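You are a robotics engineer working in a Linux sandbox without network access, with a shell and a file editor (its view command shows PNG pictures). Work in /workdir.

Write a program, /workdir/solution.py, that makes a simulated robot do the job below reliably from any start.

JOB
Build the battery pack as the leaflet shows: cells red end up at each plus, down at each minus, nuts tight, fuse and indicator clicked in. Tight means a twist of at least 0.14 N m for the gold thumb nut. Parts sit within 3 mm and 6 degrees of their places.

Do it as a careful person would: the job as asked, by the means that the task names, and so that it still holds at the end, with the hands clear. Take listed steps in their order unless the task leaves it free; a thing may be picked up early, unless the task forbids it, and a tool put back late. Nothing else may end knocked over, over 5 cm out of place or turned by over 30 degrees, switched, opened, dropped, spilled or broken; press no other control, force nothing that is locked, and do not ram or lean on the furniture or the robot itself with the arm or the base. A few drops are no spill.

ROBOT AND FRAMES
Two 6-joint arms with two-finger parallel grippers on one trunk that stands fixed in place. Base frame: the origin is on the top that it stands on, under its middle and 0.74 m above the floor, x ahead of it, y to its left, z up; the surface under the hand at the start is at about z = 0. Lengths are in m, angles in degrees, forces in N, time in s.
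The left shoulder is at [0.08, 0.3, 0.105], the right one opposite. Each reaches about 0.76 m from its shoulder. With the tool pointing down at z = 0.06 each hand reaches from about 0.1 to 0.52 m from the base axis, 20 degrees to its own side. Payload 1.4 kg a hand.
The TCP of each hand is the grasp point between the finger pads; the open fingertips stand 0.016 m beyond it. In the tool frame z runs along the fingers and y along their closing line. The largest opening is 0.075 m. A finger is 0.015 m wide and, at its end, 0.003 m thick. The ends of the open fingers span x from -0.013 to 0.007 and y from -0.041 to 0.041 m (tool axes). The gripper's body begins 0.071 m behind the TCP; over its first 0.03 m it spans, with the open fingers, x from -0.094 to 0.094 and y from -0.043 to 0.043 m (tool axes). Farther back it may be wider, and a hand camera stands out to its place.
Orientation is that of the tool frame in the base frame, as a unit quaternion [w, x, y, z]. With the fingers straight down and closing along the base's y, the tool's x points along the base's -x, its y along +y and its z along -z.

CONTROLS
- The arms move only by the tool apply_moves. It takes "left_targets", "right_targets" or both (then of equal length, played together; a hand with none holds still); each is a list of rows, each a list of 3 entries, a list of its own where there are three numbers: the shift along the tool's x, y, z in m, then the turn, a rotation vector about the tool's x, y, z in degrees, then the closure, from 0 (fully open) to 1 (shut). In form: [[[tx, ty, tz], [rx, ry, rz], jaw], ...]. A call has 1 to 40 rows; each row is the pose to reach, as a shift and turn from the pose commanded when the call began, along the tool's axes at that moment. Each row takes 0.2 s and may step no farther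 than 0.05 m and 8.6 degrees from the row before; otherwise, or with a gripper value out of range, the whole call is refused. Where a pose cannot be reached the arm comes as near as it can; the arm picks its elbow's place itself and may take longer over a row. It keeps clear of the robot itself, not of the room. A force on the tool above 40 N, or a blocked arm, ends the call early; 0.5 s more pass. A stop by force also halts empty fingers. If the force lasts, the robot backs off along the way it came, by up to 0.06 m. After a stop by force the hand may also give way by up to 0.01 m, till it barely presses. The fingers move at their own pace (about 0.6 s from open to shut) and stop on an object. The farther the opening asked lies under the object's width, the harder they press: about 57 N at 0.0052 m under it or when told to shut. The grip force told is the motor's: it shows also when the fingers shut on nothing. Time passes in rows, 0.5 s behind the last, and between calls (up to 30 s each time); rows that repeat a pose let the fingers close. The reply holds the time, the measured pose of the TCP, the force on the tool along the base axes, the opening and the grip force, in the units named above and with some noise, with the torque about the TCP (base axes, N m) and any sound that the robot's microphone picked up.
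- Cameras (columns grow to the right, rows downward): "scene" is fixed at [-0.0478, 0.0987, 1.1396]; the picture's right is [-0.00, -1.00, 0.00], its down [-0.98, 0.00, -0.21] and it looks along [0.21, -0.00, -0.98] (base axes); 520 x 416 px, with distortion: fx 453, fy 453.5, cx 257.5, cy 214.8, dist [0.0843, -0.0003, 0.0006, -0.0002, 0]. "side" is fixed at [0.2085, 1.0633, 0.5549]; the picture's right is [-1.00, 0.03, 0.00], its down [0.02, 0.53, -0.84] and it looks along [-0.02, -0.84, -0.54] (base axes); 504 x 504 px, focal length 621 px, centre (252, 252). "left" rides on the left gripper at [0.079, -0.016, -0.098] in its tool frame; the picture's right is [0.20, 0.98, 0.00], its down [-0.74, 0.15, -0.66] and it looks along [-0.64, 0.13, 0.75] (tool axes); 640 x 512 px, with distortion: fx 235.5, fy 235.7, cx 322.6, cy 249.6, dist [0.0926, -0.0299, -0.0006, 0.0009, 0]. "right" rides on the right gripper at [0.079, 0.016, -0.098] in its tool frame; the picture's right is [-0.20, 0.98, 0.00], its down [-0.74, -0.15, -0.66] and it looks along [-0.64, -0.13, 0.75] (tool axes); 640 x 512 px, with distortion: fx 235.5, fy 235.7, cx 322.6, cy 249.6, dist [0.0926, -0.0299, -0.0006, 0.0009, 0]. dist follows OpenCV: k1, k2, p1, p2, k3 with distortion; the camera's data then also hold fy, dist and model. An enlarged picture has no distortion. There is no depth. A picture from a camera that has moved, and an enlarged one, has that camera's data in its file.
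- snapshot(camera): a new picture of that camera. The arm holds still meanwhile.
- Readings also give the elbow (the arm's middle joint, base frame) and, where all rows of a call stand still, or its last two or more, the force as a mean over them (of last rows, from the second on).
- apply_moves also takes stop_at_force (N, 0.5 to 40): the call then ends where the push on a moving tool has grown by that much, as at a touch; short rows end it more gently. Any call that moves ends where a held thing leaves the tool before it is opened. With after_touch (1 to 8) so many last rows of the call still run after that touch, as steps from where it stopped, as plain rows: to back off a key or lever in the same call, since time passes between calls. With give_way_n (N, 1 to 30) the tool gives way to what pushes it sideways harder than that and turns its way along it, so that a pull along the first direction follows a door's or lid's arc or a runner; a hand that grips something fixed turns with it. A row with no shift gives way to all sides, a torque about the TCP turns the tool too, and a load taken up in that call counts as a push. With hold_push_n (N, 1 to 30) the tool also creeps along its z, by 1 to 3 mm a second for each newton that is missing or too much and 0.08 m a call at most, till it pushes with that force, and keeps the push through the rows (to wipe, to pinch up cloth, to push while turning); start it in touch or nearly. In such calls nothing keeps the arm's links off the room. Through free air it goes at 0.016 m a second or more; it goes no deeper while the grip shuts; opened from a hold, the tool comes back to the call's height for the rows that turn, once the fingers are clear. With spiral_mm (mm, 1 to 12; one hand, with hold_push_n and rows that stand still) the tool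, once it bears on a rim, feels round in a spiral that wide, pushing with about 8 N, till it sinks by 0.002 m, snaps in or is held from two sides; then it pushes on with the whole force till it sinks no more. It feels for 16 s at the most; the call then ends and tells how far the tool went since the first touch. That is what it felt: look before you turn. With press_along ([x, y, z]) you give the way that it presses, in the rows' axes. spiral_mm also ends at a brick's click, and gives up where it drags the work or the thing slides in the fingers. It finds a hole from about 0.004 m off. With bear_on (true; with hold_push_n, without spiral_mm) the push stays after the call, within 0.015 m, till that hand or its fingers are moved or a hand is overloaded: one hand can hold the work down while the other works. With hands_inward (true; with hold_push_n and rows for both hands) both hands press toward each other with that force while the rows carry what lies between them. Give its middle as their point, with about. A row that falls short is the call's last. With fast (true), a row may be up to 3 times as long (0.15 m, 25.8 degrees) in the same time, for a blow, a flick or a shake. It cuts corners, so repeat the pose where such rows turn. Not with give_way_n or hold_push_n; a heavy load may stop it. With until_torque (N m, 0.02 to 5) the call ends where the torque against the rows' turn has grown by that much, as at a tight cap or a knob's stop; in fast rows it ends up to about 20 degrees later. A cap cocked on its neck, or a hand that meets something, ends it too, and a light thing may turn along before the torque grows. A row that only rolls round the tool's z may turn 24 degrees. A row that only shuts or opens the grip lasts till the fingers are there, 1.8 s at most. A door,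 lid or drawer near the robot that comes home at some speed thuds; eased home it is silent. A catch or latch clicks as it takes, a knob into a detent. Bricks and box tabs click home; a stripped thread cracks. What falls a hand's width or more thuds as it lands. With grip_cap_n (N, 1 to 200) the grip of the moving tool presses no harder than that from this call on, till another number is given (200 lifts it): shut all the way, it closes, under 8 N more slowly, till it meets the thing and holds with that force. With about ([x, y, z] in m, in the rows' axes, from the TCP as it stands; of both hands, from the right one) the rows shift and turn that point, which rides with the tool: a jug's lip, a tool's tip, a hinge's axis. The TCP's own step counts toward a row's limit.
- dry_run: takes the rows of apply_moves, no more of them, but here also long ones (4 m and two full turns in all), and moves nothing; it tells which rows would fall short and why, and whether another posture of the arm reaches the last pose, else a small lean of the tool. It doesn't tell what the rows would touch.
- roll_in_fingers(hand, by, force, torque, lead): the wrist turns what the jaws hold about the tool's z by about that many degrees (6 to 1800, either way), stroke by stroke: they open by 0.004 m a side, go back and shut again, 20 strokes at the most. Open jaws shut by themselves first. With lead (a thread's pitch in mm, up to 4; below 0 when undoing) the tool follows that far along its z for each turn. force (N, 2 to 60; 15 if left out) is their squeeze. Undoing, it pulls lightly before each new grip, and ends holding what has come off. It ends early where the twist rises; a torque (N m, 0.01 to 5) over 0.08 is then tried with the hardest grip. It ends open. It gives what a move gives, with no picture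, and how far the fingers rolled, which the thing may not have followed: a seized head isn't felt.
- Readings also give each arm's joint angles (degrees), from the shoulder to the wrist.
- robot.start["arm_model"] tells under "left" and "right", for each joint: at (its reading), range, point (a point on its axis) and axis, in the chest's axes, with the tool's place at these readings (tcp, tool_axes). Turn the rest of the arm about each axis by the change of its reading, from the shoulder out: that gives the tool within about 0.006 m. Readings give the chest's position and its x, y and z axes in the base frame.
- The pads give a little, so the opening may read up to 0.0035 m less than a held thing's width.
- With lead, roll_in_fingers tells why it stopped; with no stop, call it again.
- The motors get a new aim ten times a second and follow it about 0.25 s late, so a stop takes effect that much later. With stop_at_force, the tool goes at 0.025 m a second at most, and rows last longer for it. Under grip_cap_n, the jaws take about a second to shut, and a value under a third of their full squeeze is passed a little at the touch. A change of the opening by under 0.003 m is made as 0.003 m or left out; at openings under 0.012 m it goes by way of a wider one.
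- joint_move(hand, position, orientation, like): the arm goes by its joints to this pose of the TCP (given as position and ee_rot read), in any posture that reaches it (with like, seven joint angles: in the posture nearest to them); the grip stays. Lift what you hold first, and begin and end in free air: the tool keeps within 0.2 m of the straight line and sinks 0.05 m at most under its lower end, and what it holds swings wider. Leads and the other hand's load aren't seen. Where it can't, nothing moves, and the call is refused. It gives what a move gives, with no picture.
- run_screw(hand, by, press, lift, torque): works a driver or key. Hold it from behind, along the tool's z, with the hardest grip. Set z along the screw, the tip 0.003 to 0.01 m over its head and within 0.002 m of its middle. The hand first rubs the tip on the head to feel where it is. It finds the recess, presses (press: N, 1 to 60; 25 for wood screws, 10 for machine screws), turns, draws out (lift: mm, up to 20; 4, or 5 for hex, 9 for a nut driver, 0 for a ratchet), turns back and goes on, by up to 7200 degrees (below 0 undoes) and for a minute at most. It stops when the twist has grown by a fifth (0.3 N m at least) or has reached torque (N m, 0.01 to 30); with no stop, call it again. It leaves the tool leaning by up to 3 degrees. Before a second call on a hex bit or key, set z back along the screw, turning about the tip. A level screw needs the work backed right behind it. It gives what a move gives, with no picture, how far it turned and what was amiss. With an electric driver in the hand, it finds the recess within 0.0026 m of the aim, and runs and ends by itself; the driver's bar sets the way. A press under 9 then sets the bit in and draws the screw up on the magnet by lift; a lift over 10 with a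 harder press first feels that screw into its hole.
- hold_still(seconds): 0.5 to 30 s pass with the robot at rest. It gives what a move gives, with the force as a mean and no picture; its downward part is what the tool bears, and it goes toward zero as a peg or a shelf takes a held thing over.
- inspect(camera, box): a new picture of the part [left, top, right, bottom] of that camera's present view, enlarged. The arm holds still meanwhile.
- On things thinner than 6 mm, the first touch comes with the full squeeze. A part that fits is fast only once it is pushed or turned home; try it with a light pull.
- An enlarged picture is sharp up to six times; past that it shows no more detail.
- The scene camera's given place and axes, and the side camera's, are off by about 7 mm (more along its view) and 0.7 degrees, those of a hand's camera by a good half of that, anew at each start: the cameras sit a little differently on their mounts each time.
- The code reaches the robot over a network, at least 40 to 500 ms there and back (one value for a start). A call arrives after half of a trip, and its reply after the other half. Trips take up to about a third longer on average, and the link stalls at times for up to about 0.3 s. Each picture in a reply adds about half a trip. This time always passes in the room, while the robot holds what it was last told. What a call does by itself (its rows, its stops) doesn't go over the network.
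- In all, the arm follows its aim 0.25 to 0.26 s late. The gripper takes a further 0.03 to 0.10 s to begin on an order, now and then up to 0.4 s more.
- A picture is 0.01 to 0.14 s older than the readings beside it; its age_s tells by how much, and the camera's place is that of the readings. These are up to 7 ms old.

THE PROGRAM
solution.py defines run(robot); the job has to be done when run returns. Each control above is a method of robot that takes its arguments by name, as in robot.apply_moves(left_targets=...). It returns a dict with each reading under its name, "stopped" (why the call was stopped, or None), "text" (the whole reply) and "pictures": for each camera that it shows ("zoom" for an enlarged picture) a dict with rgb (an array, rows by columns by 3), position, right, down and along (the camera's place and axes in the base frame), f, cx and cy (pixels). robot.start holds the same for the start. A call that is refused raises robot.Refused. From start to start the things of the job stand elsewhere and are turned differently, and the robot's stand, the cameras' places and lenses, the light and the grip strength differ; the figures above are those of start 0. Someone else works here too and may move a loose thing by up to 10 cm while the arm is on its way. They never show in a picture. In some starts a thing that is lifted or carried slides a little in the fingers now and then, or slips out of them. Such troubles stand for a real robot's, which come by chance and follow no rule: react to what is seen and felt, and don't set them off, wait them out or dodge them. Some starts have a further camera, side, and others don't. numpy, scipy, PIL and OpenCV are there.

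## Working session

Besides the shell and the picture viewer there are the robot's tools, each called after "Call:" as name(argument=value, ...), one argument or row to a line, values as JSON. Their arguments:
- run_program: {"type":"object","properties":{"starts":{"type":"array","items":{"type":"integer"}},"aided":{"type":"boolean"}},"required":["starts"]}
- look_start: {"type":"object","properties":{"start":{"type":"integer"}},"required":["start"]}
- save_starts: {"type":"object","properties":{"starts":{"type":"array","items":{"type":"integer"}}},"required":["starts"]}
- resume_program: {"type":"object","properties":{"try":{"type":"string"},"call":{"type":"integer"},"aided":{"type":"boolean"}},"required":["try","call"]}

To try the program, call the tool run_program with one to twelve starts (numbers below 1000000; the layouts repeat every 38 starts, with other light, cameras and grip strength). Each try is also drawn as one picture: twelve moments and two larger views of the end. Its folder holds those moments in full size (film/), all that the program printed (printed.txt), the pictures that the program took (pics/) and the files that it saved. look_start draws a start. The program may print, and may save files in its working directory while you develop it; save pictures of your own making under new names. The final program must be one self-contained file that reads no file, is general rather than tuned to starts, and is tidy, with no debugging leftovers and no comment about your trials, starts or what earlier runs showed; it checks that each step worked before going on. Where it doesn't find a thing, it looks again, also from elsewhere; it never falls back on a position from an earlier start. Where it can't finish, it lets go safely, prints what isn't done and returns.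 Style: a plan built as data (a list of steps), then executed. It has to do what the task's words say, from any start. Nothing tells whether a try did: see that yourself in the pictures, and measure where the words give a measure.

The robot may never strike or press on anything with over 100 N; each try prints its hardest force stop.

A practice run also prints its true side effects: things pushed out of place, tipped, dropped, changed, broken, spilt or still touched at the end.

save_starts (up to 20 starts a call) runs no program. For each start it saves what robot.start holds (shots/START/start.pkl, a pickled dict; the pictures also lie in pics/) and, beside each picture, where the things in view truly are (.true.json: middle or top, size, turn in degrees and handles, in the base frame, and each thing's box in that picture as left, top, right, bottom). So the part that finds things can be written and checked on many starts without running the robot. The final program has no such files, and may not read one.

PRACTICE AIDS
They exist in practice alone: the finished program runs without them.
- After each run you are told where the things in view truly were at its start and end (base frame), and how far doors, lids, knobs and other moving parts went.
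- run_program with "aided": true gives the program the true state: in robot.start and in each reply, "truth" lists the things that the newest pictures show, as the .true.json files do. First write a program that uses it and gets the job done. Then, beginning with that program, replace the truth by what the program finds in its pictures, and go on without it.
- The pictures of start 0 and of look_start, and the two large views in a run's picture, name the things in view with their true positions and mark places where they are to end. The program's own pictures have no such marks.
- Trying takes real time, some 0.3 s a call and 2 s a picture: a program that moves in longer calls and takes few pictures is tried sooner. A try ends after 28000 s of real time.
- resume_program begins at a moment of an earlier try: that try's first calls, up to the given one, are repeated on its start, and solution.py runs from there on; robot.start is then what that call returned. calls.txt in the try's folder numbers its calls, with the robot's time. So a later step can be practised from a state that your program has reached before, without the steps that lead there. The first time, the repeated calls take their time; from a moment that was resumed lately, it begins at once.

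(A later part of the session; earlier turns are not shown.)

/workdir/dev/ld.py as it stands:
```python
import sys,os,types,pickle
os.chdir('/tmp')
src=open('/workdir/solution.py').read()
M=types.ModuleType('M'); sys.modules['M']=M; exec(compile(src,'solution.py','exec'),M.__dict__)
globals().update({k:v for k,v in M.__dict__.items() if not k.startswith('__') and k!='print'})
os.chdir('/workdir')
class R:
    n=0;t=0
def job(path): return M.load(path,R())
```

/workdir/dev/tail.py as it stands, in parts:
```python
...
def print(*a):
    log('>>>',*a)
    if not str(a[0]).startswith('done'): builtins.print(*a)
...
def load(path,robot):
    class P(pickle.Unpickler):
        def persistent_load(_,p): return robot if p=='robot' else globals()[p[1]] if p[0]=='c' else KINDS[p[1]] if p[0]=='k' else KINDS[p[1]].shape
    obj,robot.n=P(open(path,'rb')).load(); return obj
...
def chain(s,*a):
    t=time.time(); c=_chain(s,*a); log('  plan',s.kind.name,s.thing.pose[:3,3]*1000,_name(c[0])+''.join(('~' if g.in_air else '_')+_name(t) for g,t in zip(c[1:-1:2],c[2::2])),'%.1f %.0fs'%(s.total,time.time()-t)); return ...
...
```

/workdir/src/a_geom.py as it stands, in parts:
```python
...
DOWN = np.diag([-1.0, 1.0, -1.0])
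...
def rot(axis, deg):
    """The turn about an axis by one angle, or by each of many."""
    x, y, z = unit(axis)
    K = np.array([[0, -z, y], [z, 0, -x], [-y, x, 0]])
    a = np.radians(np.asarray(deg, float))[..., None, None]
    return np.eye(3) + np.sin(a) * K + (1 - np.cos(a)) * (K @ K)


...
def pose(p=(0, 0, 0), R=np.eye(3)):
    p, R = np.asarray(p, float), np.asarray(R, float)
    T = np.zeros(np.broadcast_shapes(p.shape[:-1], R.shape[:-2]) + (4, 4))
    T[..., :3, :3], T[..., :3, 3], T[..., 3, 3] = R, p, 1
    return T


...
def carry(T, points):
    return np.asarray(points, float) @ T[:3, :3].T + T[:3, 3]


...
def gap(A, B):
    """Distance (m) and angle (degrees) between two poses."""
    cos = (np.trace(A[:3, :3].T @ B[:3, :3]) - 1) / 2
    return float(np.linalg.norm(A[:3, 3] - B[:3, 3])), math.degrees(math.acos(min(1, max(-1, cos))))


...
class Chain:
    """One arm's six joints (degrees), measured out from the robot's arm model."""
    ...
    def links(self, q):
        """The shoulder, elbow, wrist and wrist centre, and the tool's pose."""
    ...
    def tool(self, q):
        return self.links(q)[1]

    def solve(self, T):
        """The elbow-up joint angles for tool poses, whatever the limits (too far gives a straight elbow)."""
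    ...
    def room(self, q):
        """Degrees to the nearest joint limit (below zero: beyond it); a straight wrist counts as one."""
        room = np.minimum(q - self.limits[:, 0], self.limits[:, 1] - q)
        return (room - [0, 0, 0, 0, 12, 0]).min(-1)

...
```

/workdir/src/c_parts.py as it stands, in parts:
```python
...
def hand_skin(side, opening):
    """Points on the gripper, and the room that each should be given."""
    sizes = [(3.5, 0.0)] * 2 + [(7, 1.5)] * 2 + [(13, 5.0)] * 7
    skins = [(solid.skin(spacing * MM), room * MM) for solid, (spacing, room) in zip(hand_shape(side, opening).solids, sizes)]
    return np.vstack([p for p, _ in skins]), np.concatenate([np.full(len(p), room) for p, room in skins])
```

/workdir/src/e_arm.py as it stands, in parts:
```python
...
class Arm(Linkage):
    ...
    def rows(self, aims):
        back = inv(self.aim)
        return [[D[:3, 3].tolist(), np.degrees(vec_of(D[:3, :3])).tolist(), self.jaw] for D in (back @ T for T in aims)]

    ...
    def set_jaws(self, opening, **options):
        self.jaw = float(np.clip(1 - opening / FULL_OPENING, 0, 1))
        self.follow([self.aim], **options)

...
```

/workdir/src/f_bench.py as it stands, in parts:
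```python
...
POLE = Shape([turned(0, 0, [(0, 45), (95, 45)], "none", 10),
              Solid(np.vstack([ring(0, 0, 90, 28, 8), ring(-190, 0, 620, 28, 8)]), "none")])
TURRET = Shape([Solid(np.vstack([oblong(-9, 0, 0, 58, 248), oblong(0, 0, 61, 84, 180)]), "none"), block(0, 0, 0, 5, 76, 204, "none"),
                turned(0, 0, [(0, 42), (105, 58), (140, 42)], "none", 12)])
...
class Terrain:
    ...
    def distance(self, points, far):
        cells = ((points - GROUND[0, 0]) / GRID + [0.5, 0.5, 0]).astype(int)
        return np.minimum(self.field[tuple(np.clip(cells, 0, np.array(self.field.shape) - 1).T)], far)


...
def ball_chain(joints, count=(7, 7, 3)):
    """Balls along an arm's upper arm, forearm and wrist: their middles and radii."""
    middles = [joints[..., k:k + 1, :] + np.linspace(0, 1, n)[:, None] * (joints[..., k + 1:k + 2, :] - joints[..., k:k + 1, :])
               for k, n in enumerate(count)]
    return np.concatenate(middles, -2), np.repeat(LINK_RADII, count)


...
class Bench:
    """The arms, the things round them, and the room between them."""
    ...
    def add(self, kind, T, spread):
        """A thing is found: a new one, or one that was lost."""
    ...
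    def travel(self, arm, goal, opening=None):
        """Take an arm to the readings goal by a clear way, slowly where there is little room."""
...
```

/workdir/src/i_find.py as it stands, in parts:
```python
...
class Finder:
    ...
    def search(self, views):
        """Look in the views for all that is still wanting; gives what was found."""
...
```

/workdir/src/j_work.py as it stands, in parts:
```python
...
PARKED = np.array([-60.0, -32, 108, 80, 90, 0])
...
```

```bash
cd /workdir; cat > dev/probe3.py <<'EOF'
def run(robot):
    b=Bench(robot); L,R=b.arms; rng=np.random.default_rng(1); rec=[]
    for a in b.arms: b.travel(a,PARKED); a.set_jaws(0.04)
    for a,o in ((L,R),(R,L)):
        b.travel(a,np.array([35.,0,100,70,90,0]))
        k=0
        while k<190:
            if k%2:
                p=np.array([rng.uniform(0.05,0.2),rng.uniform(-0.32,0.1)*(1 if a is L else -1),rng.uniform(0.01,0.2)])
            else:
                p=np.array([rng.uniform(0.06,0.14),rng.uniform(-0.3,-0.1)*(1 if a is L else -1),rng.uniform(0.01,0.1)])
            T=pose(p,rot(Z,rng.uniform(0,360))@rot(Y,rng.uniform(-45,45))@rot(Z,rng.uniform(0,360))@DOWN)
            g=a.chain.solve(T)
            if a.chain.room(g)<2: continue
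            s=g.copy(); s[0]-=25; e=g.copy(); e[0]+=8
            if a.chain.room(e)<1: e=g
            Q=np.vstack([np.linspace(a.q,s,6)[1:],np.linspace(s,e,35)[1:]])
            P=a.chain.tool(Q)
            if max(gap(a.aim,x)[1] for x in P)>170: continue
            r=robot.dry_run(**{a.side+'_targets':a.rows(P)})
            rec.append((a.side,Q,r['text'],o.q)); k+=1
        b.travel(a,PARKED)
    pickle.dump((rec,robot.start['arm_model'],robot.start['chest position']),open('rec.pkl','wb'))
EOF
python3 dev/build.py dev dev/probe3.py
```

```text
2832 lines
```

Call:
run_program(
  starts=[10],
)

```text
start 10: the program ran to its end; ended at 122 s after 390 calls; force stops 0; side effects: none; picture: runs/039_start10/film.png
truly, at the start (base frame, m): pack base middle [0.272, 0.079, 0.046], turned -44.0 degrees; lithium cell middle [0.306, -0.103, 0.037], turned -84.0 degrees; lithium cell middle [0.312, -0.155, 0.037], turned -84.0 degrees; lithium cell middle [0.317, -0.206, 0.037], turned -84.0 degrees; lithium cell middle [0.36, -0.097, 0.037], turned -84.0 degrees; lithium cell middle [0.365, -0.149, 0.037], turned -84.0 degrees; lithium cell middle [0.26, -0.335, 0.033], turned 126.0 degrees; spacer frame middle [0.38, 0.282, 0.02], turned -85.0 degrees; contact bridge middle [0.45, 0.289, 0.021], turned -85.0 degrees; gold thumb nut middle [0.228, -0.103, 0.007], turned -95.0 degrees; gold thumb nut middle [0.104, -0.166, 0.007], turned 131.0 degrees; plug-in fuse middle [0.239, 0.391, 0.005], turned -35.0 degrees; charge indicator middle [0.248, 0.24, 0.011], turned 15.0 degrees; frame rest middle [0.415, 0.286, 0.008], turned -85.0 degrees; fuse holder middle [0.275, 0.24, 0.005], turned -95.0 degrees; cell block middle [0.338, -0.152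, 0.008], turned -84.0 degrees
truly, at the end (base frame, m): pack base middle [0.272, 0.079, 0.046], turned -44.0 degrees; lithium cell middle [0.306, -0.103, 0.037], turned -84.0 degrees; lithium cell middle [0.312, -0.155, 0.037], turned -84.0 degrees; lithium cell middle [0.317, -0.206, 0.037], turned -84.0 degrees; lithium cell middle [0.36, -0.097, 0.037], turned -84.0 degrees; lithium cell middle [0.365, -0.149, 0.037], turned -84.0 degrees; lithium cell middle [0.26, -0.335, 0.033], turned 126.0 degrees; spacer frame middle [0.38, 0.282, 0.02], turned -85.0 degrees; contact bridge middle [0.45, 0.289, 0.021], turned -85.0 degrees; gold thumb nut middle [0.228, -0.103, 0.007], turned -95.0 degrees; gold thumb nut middle [0.104, -0.166, 0.007], turned 131.0 degrees; plug-in fuse middle [0.239, 0.391, 0.005], turned -35.0 degrees; charge indicator middle [0.248, 0.24, 0.011], turned 15.0 degrees; keypad board middle [0.29, -0.585, 0.027], turned -90.0 degrees; fuse holder middle [0.275, 0.24, 0.005], turned -95.0 degrees; plate rest middle [0.33, -0.585, 0.009], turned -90.0 degrees
```

```bash
cd /workdir; cat > dev/pole.py <<'EOF'
from ld import *
import re,collections
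rec,model,chest=pickle.load(open('runs/039_start10/rec.pkl','rb'))
ch={s:Chain(model[s],np.array(chest)) for s in('left','right')}
print(ch['left'].foot,ch['right'].foot,ch['left'].limits.T)
cnt=collections.Counter(); data=[]
for side,Q,text,oq in rec:
    m=re.search(r'short: row ([\d, ]+) \(row \d+: ([^;]*)',text)
    k=int(m.group(1).split(',')[0])-1 if m else len(Q); why=m.group(2) if m else 'ok'
    cnt[side,why]+=1; data.append((side,Q,k,why,oq))
print(cnt)
pickle.dump((data,model,chest),open('dev/pole.pkl','wb'))
for side,Q,k,why,oq in data:
    if 'body' in why and np.random.rand()<.35:
        j,T=ch[side].links(Q[k]); pts=carry(T,hand_skin(side,40)[0]); balls,rad=ball_chain(j)
        d=POLE.distance(pts,.3); db=POLE.distance(balls,.3)-rad
        print(side[0],k,Q[k].round(),'tcp',(T[:3,3]*1000).round(),'skin %.0f'%(d.min()*1000),(pts[d.argmin()]*1000).round(),(hand_skin(side,40)[0][d.argmin()]*1000).round(),'links %.0f'%(db.min()*1000),db.argmin())
EOF
OMP_NUM_THREADS=1 python3 dev/pole.py
```

```text
[0.06 0.3  0.  ] [ 0.06 -0.3   0.  ] [[-148.    -88.     26.76  -88.      2.   -118.  ]
 [ 173.    118.    175.     88.    178.    118.  ]]
Counter({('right', 'ok'): 70, ('left', 'ok'): 68, ('left', 'the arm would meet the other arm'): 67, ('right', 'the arm would meet the other arm'): 63, ('right', "the arm would meet the robot's body"): 57, ('left', "the arm would meet the robot's body"): 55})
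l 25 [ 83.  60.  29.  79. 102.  53.] tcp [ 119. -214.   52.] skin 117 [  18. -158.  114.] [ 93.  -3. -92.] links 74 8
l 27 [71. 64. 40. 69. 57. 56.] tcp [ 108. -221.   25.] skin 133 [  72. -165.  138.] [ 93.  -3. -92.] links 102 4
l 28 [74. 53. 49. 73. 65. 35.] tcp [  93. -172.   57.] skin 84 [ 60. -95. 158.] [ 93.  -3. -92.] links 119 5
l 25 [ 90.  20. 115.  25.  99. -99.] tcp [ 125. -116.   11.] skin -2 [ 26. -31.  60.] [-96. -46. -90.] links 29 16
l 34 [104.  22.  88.  73. 112. -62.] tcp [ 75. -50. 108.] skin -10 [-16. -17. 137.] [-64. -48. -62.] links 2 16
l 35 [  88.    9.  115.   57.   96. -103.] tcp [131.  -3.  44.] skin -1 [ 22. -30.  94.] [-96.  46. -62.] links 41 16
l 36 [81. 31. 87. 80. 85. 62.] tcp [ 55. -15.  53.] skin -8 [-21. -17. 159.] [ 93.  -3. -92.] links 99 16
l 28 [ 75.  24. 113.   9.  70.  97.] tcp [  84. -171.   32.] skin 70 [ 79. -82.  81.] [  8.  46. -90.] links 92 16
l 22 [ 96.  -1. 147.  31. 130. -76.] tcp [178.  87.  26.] skin 16 [51. 33. 46.] [-96.  46. -90.] links 28 16
l 24 [ 96. -14. 129.  44.  98. -39.] tcp [84. 42. 79.] skin -6 [ -9.  16. 149.] [-96. -28. -64.] links 48 16
l 35 [104.  32.  91.  47. 109. -46.] tcp [  40. -115.   24.] skin 9 [  1. -52.  93.] [  8. -46. -90.] links -16 11
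l 30 [ 63.  30. 108.  63.  52.  74.] tcp [ 67. -13.  29.] skin 2 [46.  3. 26.] [ 7. 20. 16.] links 134 16
l 29 [ 78.  17. 117.  13.  92.  39.] tcp [ 122. -115.   10.] skin -12 [ 18. -25.  77.] [  93.  -29. -118.] links 81 16
l 28 [83. 53. 43. 84. 97. 83.] tcp [  95. -178.   54.] skin 109 [  76. -132.  143.] [  8.  46. -90.] links 88 8
r 35 [84. 40. 70. 56. 99. 54.] tcp [ 98. 172.  40.] skin 70 [  1. 112. 105.] [ 93.   3. -92.] links 89 10
r 25 [ 87.  29.  99.  14.  91. -68.] tcp [131. 207.  33.] skin 86 [ 71. 107. 144.] [ -44.   32. -152.] links 63 11
r 13 [ 84.  50.  55.  83. 129. 110.] tcp [182. 149.  42.] skin 118 [104. 124. 102.] [  8. -46. -90.] links 80 9
r 21 [ 81.  19. 108.  40. 115.  36.] tcp [162.  43.  13.] skin -10 [31. -9. 74.] [  93.   29. -118.] links 77 16
r 31 [83. 46. 65. 64. 87. -8.] tcp [107. 134.  11.] skin 48 [85. 33. 96.] [ 93.  29. -92.] links 83 9
r 26 [ 94.   7. 104.  65.  96. -36.] tcp [ 83. -14.  96.] skin -7 [-12.  16. 154.] [-84.  46. -65.] links 30 16
r 30 [72. 46. 78. 36. 62. 76.] tcp [103. 219.  10.] skin 126 [ 82. 149. 136.] [  70.   -7. -128.] links 130 9
r 35 [ 96.  20.  91.  63.  89. -29.] tcp [40. 47. 78.] skin -10 [21. 25. 83.] [ 7. 27. -7.] links 32 16
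r 33 [ 96.   1. 119.  48. 120.  49.] tcp [82. -9. 63.] skin -9 [33.  7. 86.] [  7.  39. -39.] links 17 16
r 33 [ 92.  12. 100.  80.  89. -72.] tcp [ 89. -39.  94.] skin -6 [ -5.  -8. 154.] [-96.   9. -64.] links 40 16
r 30 [ 82.  27. 103.   7.  89.  25.] tcp [110. 195.  23.] skin 32 [27. 73. 63.] [  93.   29. -118.] links 88 11
r 36 [100.   9. 116.  25. 121. 101.] tcp [ 35. 122.  65.] skin -4 [-15.   8. 187.] [ -27.  -27. -170.] links -10 16
r 31 [  81.   41.   68.   59.   69. -107.] tcp [115. 204.  43.] skin 88 [ 61. 118. 138.] [-96.  46. -90.] links 102 9
r 33 [102.  19. 102.  38. 124. -49.] tcp [ 96. 106.  88.] skin 14 [-19.  35. 199.] [ -28.   28. -170.] links -0 12
r 36 [ 89.  25.  97.  54.  88. -11.] tcp [67. 43. 22.] skin -10 [24. 23. 84.] [  8.  48. -62.] links 59 16
r 29 [  88.   29.   97.   29.   99. -111.] tcp [140. 195.  38.] skin 63 [50. 95. 75.] [-96.  46. -90.] links 58 11
r 37 [102.  14. 104.  33. 121. -15.] tcp [ 69. 106.  98.] skin 10 [-21.  28. 222.] [ -16.   16. -170.] links -0 15
r 34 [100.   9. 116.  32. 125.  16.] tcp [86. 53. 57.] skin -10 [  9. -33.  80.] [ 67.  29. -92.] links -10 16
r 26 [100. -10. 139.  41. 117.  44.] tcp [ 71. -88.  16.] skin 2 [ 36. -30.  94.] [-59.  46. -72.] links 43 16
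r 32 [75. 46. 70. 48. 71. 83.] tcp [105. 221.  30.] skin 142 [112. 146.  99.] [  8. -46. -90.] links 125 9
r 14 [ 88.  31.  99.  81. 108. -18.] tcp [130. -74.  49.] skin 1 [38. 26. 59.] [-96.  46. -85.] links 35 16
```

```bash
cd /workdir; cat > dev/pole2.py <<'EOF'
from ld import *
data,model,chest=pickle.load(open('dev/pole.pkl','rb'))
ch={s:Chain(model[s],np.array(chest)) for s in('left','right')}
def meas(side,q,oq):
    o=ch['left' if side=='right' else 'right']
    j,T=ch[side].links(q); sk=hand_skin(side,40)[0]; pts=carry(T,sk); balls,rad=ball_chain(j)
    oj,oT=o.links(oq); ob=ball_chain(oj)[0]
    dp=POLE.distance(pts,.3); dl=POLE.distance(balls,.3)-rad
    dt=TURRET.distance(pts-o.foot,.3); dlt=TURRET.distance(balls-o.foot,.3)-rad
    da=(np.linalg.norm(pts[:,None]-ob,axis=2)-rad); dla=np.linalg.norm(balls[:,None]-ob,axis=2)-rad-rad[:,None]
    return np.array([dp.min(),dl.min(),dt.min(),dlt.min(),da.min(),dla.min()])*1000,(pts[dt.argmin()]-o.foot)*1000,sk[dt.argmin()]*1000,np.unravel_index(da.argmin(),da.shape)[1],sk[da.min(1).argmin()]*1000
print('poleskin polelink turskin turlink armskin armlink')
for w in('body','other arm'):
    rows=[]
    for side,Q,k,why,oq in data:
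        if w in why: rows.append((side,k,Q[k])+meas(side,Q[k],oq))
    key=lambda r:-(min(r[3][:4]) if w=='body' else min(r[3][2:]))
    rows.sort(key=key); print(w,len(rows),np.percentile([-key(r) for r in rows],[0,10,50,90,100]))
    for r in rows[:22]: print(r[0][0],r[1],r[2].round(),r[3].round(),r[4].round(),r[5].round(),r[6],r[7].round())
ok=np.array([meas(side,Q[k-1],oq)[0] for side,Q,k,why,oq in data if k>0]); print('last ok rows min',np.percentile(ok,[0,5,20],axis=0))
EOF
OMP_NUM_THREADS=1 python3 dev/pole2.py
```

```text
poleskin polelink turskin turlink armskin armlink
body 112 [-21.13 -11.59  -4.19   5.29  19.76]
r 28 [104. -16. 133.  50. 130.  43.] [ 20.  51. 231. 258. 204. 231.] [  22. -355.   61.] [-1. 23. 16.] 5 [-96.  46. -90.]
l 22 [ 96.  -1. 147.  31. 130. -76.] [ 16.  28. 206. 258. 282. 249.] [  9. 330.  25.] [-96.  46. -62.] 5 [ -44.   32. -170.]
r 31 [83. 46. 65. 64. 87. -8.] [48. 83. 14. 79. 41. 41.] [ 26. -98.  75.] [-74.  22. -57.] 1 [-96.  46. -90.]
l 28 [74. 53. 49. 73. 65. 35.] [ 84. 119.   9. 121.  58. 103.] [44. 96. 67.] [-28. -21.  -7.] 1 [-36. -45. -54.]
r 37 [ 87.  21. 100.  26. 101.  97.] [ 72.  72.   8. 140.  40.  80.] [ 12. -80.  69.] [ 7. 20. 16.] 2 [  8.  48. -62.]
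r 31 [ 98.  22. 103.  23. 101. -82.] [ 41.  16.   7. 139.  64.  85.] [ 11. -99.  60.] [ -1. -23.  16.] 2 [-12. -46. -57.]
l 11 [ 78.  32.  95.  69. 128.  67.] [  7.  82. 127. 144. 161. 118.] [110. 228.  74.] [-35. -46. -85.] 3 [ -44.  -32. -170.]
r 34 [82. 49. 62. 69. 82. 42.] [43. 87.  7. 79. 57. 48.] [ 33. -94.  68.] [-53.  42. -52.] 0 [-96.  46. -85.]
r 15 [ 83.  44.  71.  52. 102. -55.] [130.  86.   6.  74.  44.  47.] [ 27. -94.  67.] [-96.  21. -64.] 1 [ -96.  -20. -112.]
l 36 [ 65.  -6. 139.  36.  61.  93.] [  6. 109. 171. 258. 202. 272.] [ -2. 295.  40.] [  7. -23.  16.] 5 [  93.  -29. -118.]
l 35 [100.  14. 107.  22. 105. -55.] [ 18.   6.  49. 175.  59.  94.] [  4. 131.  88.] [-5. 20. 16.] 3 [-96.  46. -62.]
l 35 [86. 37. 82. 52. 83. 76.] [50. 71.  5. 91. 70. 53.] [-39. 127.   5.] [ -1. -23.  16.] 3 [ -44.  -32. -170.]
l 16 [ 79.  57.  46.  86. 128.  91.] [138. 100.   5.  90.  83.  67.] [ 38. 106.  35.] [ 93. -29. -92.] 2 [ -16.  -16. -170.]
l 29 [75. 63. 36. 78. 74. 73.] [150.  97.   4.  95.  19.  91.] [46. 65. 60.] [  7. -29. -32.] 2 [  93.  -29. -118.]
l 21 [ 82.  64.  31.  86.  91. -29.] [120.  72.   4.  55.  27.  34.] [46. 94. 61.] [-61. -22. -47.] 1 [ -96.  -20. -112.]
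l 17 [ 86.  40.  79.  38. 112. -67.] [115.  73.   4.  72.  28.  48.] [26. 90. 65.] [-96. -15. -64.] 1 [-96.  46. -90.]
l 24 [ 75.  56.  45.  61.  61. -17.] [120. 113.   4. 103.  12.  91.] [45. 66. 60.] [-21. -27.  -7.] 1 [-96. -46. -62.]
r 27 [ 85.  39.  82.  66. 132.  50.] [ 3. 74. 58. 96. 92. 55.] [  91. -142.   87.] [-72.  46. -78.] 3 [ -60.   28. -170.]
r 29 [ 83.  62.  35.  83.  87. -44.] [128.  70.   3.  49.  19.  24.] [ 32. -51.  99.] [-96.  -9. -81.] 1 [ -96.   -5. -112.]
r 30 [84. 51. 51. 75. 95. 51.] [70. 79.  3. 74. 33. 26.] [  16. -117.   19.] [-1. 23. 16.] 3 [ -44.   32. -170.]
r 32 [75. 46. 70. 48. 71. 83.] [142. 125.   3. 104.  23. 107.] [ 39. -95.   7.] [ -1. -23.  16.] 2 [  89.   29. -101.]
r 14 [ 85.  36.  90.  23. 113. -65.] [105.  73.   3.  70.  35.  62.] [ 30. -90.  64.] [-96.  21. -64.] 1 [-96. -46. -90.]
other arm 130 [-14.06  -7.2   14.1   36.69  69.16]
r 19 [ 91.  19.  88.  67. 131. -77.] [ 59.  68. 119. 188.  83.  69.] [  31. -167.  166.] [-96. -46. -62.] 6 [ -50.  -30. -170.]
r 29 [ 86.  22.  70.  82.  84. -19.] [ 48. 106. 145. 218.  56.  72.] [  44. -154.  228.] [-96. -46. -62.] 6 [ -96.   20. -112.]
r 36 [  92.   26.   88.   61.  100. -105.] [ 16.  54.  55. 151.  74.  47.] [  59. -155.   57.] [  7. -23.  16.] 5 [ -44.  -32. -170.]
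l 27 [ 84.  38.  53.  84. 119. -65.] [122. 100.  97. 153.  52.  47.] [ 78.  96. 195.] [-96.  46. -62.] 5 [ -76.    0. -170.]
l 35 [ 88.  29.  77.  57. 132.  64.] [ 72.  84.  62. 137.  48.  44.] [ 85. 129. 106.] [  7. -27.  -3.] 5 [ -44.  -32. -170.]
l 26 [88. 30. 76. 64. 98. -3.] [ 48.  84.  70. 138.  45.  42.] [-14. 114. 147.] [-96. -46. -62.] 3 [ -96.  -20. -112.]
r 27 [ 89.  27.  86.  51. 106.  31.] [  3.  68.  54. 136.  41.  51.] [  18. -161.   45.] [-1. 23. 16.] 3 [-96.  46. -90.]
l 38 [83. 44. 47. 86. 97. 67.] [ 91.  96.  51. 129.  40.  45.] [ 28. 133.  88.] [ -1. -23.  16.] 3 [  8. -46. -90.]
r 30 [  85.   38.   60.   85.   81. -112.] [ 63.  92.  57. 143.  53.  40.] [  49. -145.   79.] [  7. -23.  16.] 5 [ -60.  -28. -170.]
r 29 [ 92.  29.  90.  47. 130.  58.] [ 19.  48.  39. 122.  66.  51.] [  62. -151.   31.] [-1. 23. 16.] 2 [-96.  46. -90.]
l 30 [ 88.  30.  74.  70.  92. -66.] [ 63.  86.  73. 147.  39.  42.] [ -6. 113. 161.] [-96.  46. -62.] 3 [-96.  46. -90.]
l 27 [  90.   31.   81.   65.   88. -104.] [ 28.  71.  38. 131.  63.  38.] [ 40. 145.  41.] [ 7. 23. 16.] 4 [ -44.   32. -170.]
l 21 [ 88.  28.  85.  44. 113.  -7.] [ 45.  74.  45. 126.  37.  52.] [  9.  90. 140.] [-96. -46. -62.] 2 [-96. -46. -81.]
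l 32 [ 89.  24.  85.  50. 108.  31.] [ 13.  76.  59. 150.  37.  56.] [ 26. 151.  72.] [ -1. -23.  16.] 3 [-96. -46. -90.]
l 30 [ 88.  19.  85.  52. 112.   2.] [ 55.  90.  96. 180.  37.  61.] [ 13. 116. 208.] [-96. -46. -62.] 4 [-96. -46. -90.]
l 36 [ 91.  29.  81.  72. 120.   5.] [ 29.  63.  85. 150.  71.  37.] [  7. 154. 121.] [-96. -46. -62.] 5 [ -76.    0. -170.]
r 31 [ 89.  33.  82.  54. 106.  21.] [ -2.  69.  36. 112.  42.  41.] [ 17. -89. 116.] [-96.  46. -62.] 2 [-96.  46. -90.]
r 27 [85. 42. 54. 85. 98. 49.] [ 43.  93.  73. 127.  48.  36.] [  30. -136.  129.] [-36.  39. -37.] 5 [ -38.   30. -170.]
r 35 [ 88.  23.  88.  43. 105.  52.] [ 39.  81.  35. 151.  49.  59.] [  18. -120.   78.] [-1. 23. 16.] 3 [-59.  46. -85.]
l 29 [ 84.  43.  53.  84.  90. -49.] [ 87.  92.  53. 123.  34.  37.] [ 42.  84. 156.] [-96.  46. -62.] 3 [ -96.   20. -112.]
r 36 [ 87.  21.  82.  56.  82. -11.] [ 55.  94.  94. 176.  34.  61.] [  24. -175.  101.] [ -5. -20.  16.] 4 [-96.  34. -79.]
r 34 [ 88.  34.  68.  81.  92. -70.] [ 55.  80.  83. 144.  52.  30.] [ -10. -129.  150.] [-96. -46. -62.] 5 [ -72.  -16. -170.]
last ok rows min [[-14.38 -15.95  -9.92  20.37  -8.32   7.45]
 [ -4.09   5.63  -0.86  67.22   5.29  24.94]
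 [ 13.21  66.31   9.49  95.5   24.8   39.05]]
```

```bash
cd /workdir; python3 - <<'EOF'
import pickle
rec=pickle.load(open('runs/039_start10/rec.pkl','rb'))[0]
seen=set()
for s,Q,t,o in rec:
    k=('short' in t, 'other arm' in t)
    if k not in seen: seen.add(k); print(repr(t[:900])); print()
EOF
sed -n 1,94p src/a_geom.py
```

```text
"left hand would fall short: row 38, 39 (row 38: the arm would meet the robot's body; short by 0.008 m and 1.0 degrees; no clear posture reaches the last pose from here; it does with the tool turned by [14.0, -5.0, 3.0] degrees about the base axes)"

'every row is in reach'

'left hand would fall short: row 36, 37, 38, 39 (row 36: the arm would meet the other arm; short by 0.009 m and 1.0 degrees; no clear posture reaches the last pose from here; it does with the tool turned by [-12.0, 9.0, 0.0] degrees about the base axes)'

import math

import cv2
import numpy as np
from scipy.spatial.transform import Rotation

# ---------------------------------------------------------------- geometry

MM = 0.001
X, Y, Z = np.eye(3)
DOWN = np.diag([-1.0, 1.0, -1.0])


def unit(v):
    v = np.asarray(v, float)
    return v / np.linalg.norm(v)


def rms(values):
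    return float(np.sqrt(np.mean(np.square(values))))


def rot(axis, deg):
    """The turn about an axis by one angle, or by each of many."""
    x, y, z = unit(axis)
    K = np.array([[0, -z, y], [z, 0, -x], [-y, x, 0]])
    a = np.radians(np.asarray(deg, float))[..., None, None]
    return np.eye(3) + np.sin(a) * K + (1 - np.cos(a)) * (K @ K)


def rot_of(vec):
    return cv2.Rodrigues(np.array(vec, float))[0]


def vec_of(R):
    return Rotation.from_matrix(R).as_rotvec()


def pose(p=(0, 0, 0), R=np.eye(3)):
    p, R = np.asarray(p, float), np.asarray(R, float)
    T = np.zeros(np.broadcast_shapes(p.shape[:-1], R.shape[:-2]) + (4, 4))
    T[..., :3, :3], T[..., :3, 3], T[..., 3, 3] = R, p, 1
    return T


def spin(axis, deg):
    return pose(R=rot(axis, deg))


def inv(T):
    R = np.swapaxes(T[..., :3, :3], -1, -2)
    return pose(-(R @ T[..., :3, 3:])[..., 0], R)


def carry(T, points):
    return np.asarray(points, float) @ T[:3, :3].T + T[:3, 3]


def shifted(T, d):
    return pose(T[..., :3, 3] + d, T[..., :3, :3])


def nudge(T, step):
    """A pose shifted and turned in its own frame."""
    return T @ pose(step[:3], rot_of(step[3:]))


def offset(A, B):
    """The nudge that takes A to B."""
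    D = inv(A) @ B
    return np.r_[D[:3, 3], vec_of(D[:3, :3])]


def blend(A, B, s):
    return nudge(A, s * offset(A, B))


def gap(A, B):
    """Distance (m) and angle (degrees) between two poses."""
    cos = (np.trace(A[:3, :3].T @ B[:3, :3]) - 1) / 2
    return float(np.linalg.norm(A[:3, 3] - B[:3, 3])), math.degrees(math.acos(min(1, max(-1, cos))))


def angle(a, b):
    return math.degrees(math.acos(min(1, max(-1, float(unit(a) @ unit(b))))))


def wrap(deg):
    return (deg + 180) % 360 - 180


def yaw_of(T):
    return math.degrees(math.atan2(T[1, 0], T[0, 0]))
```

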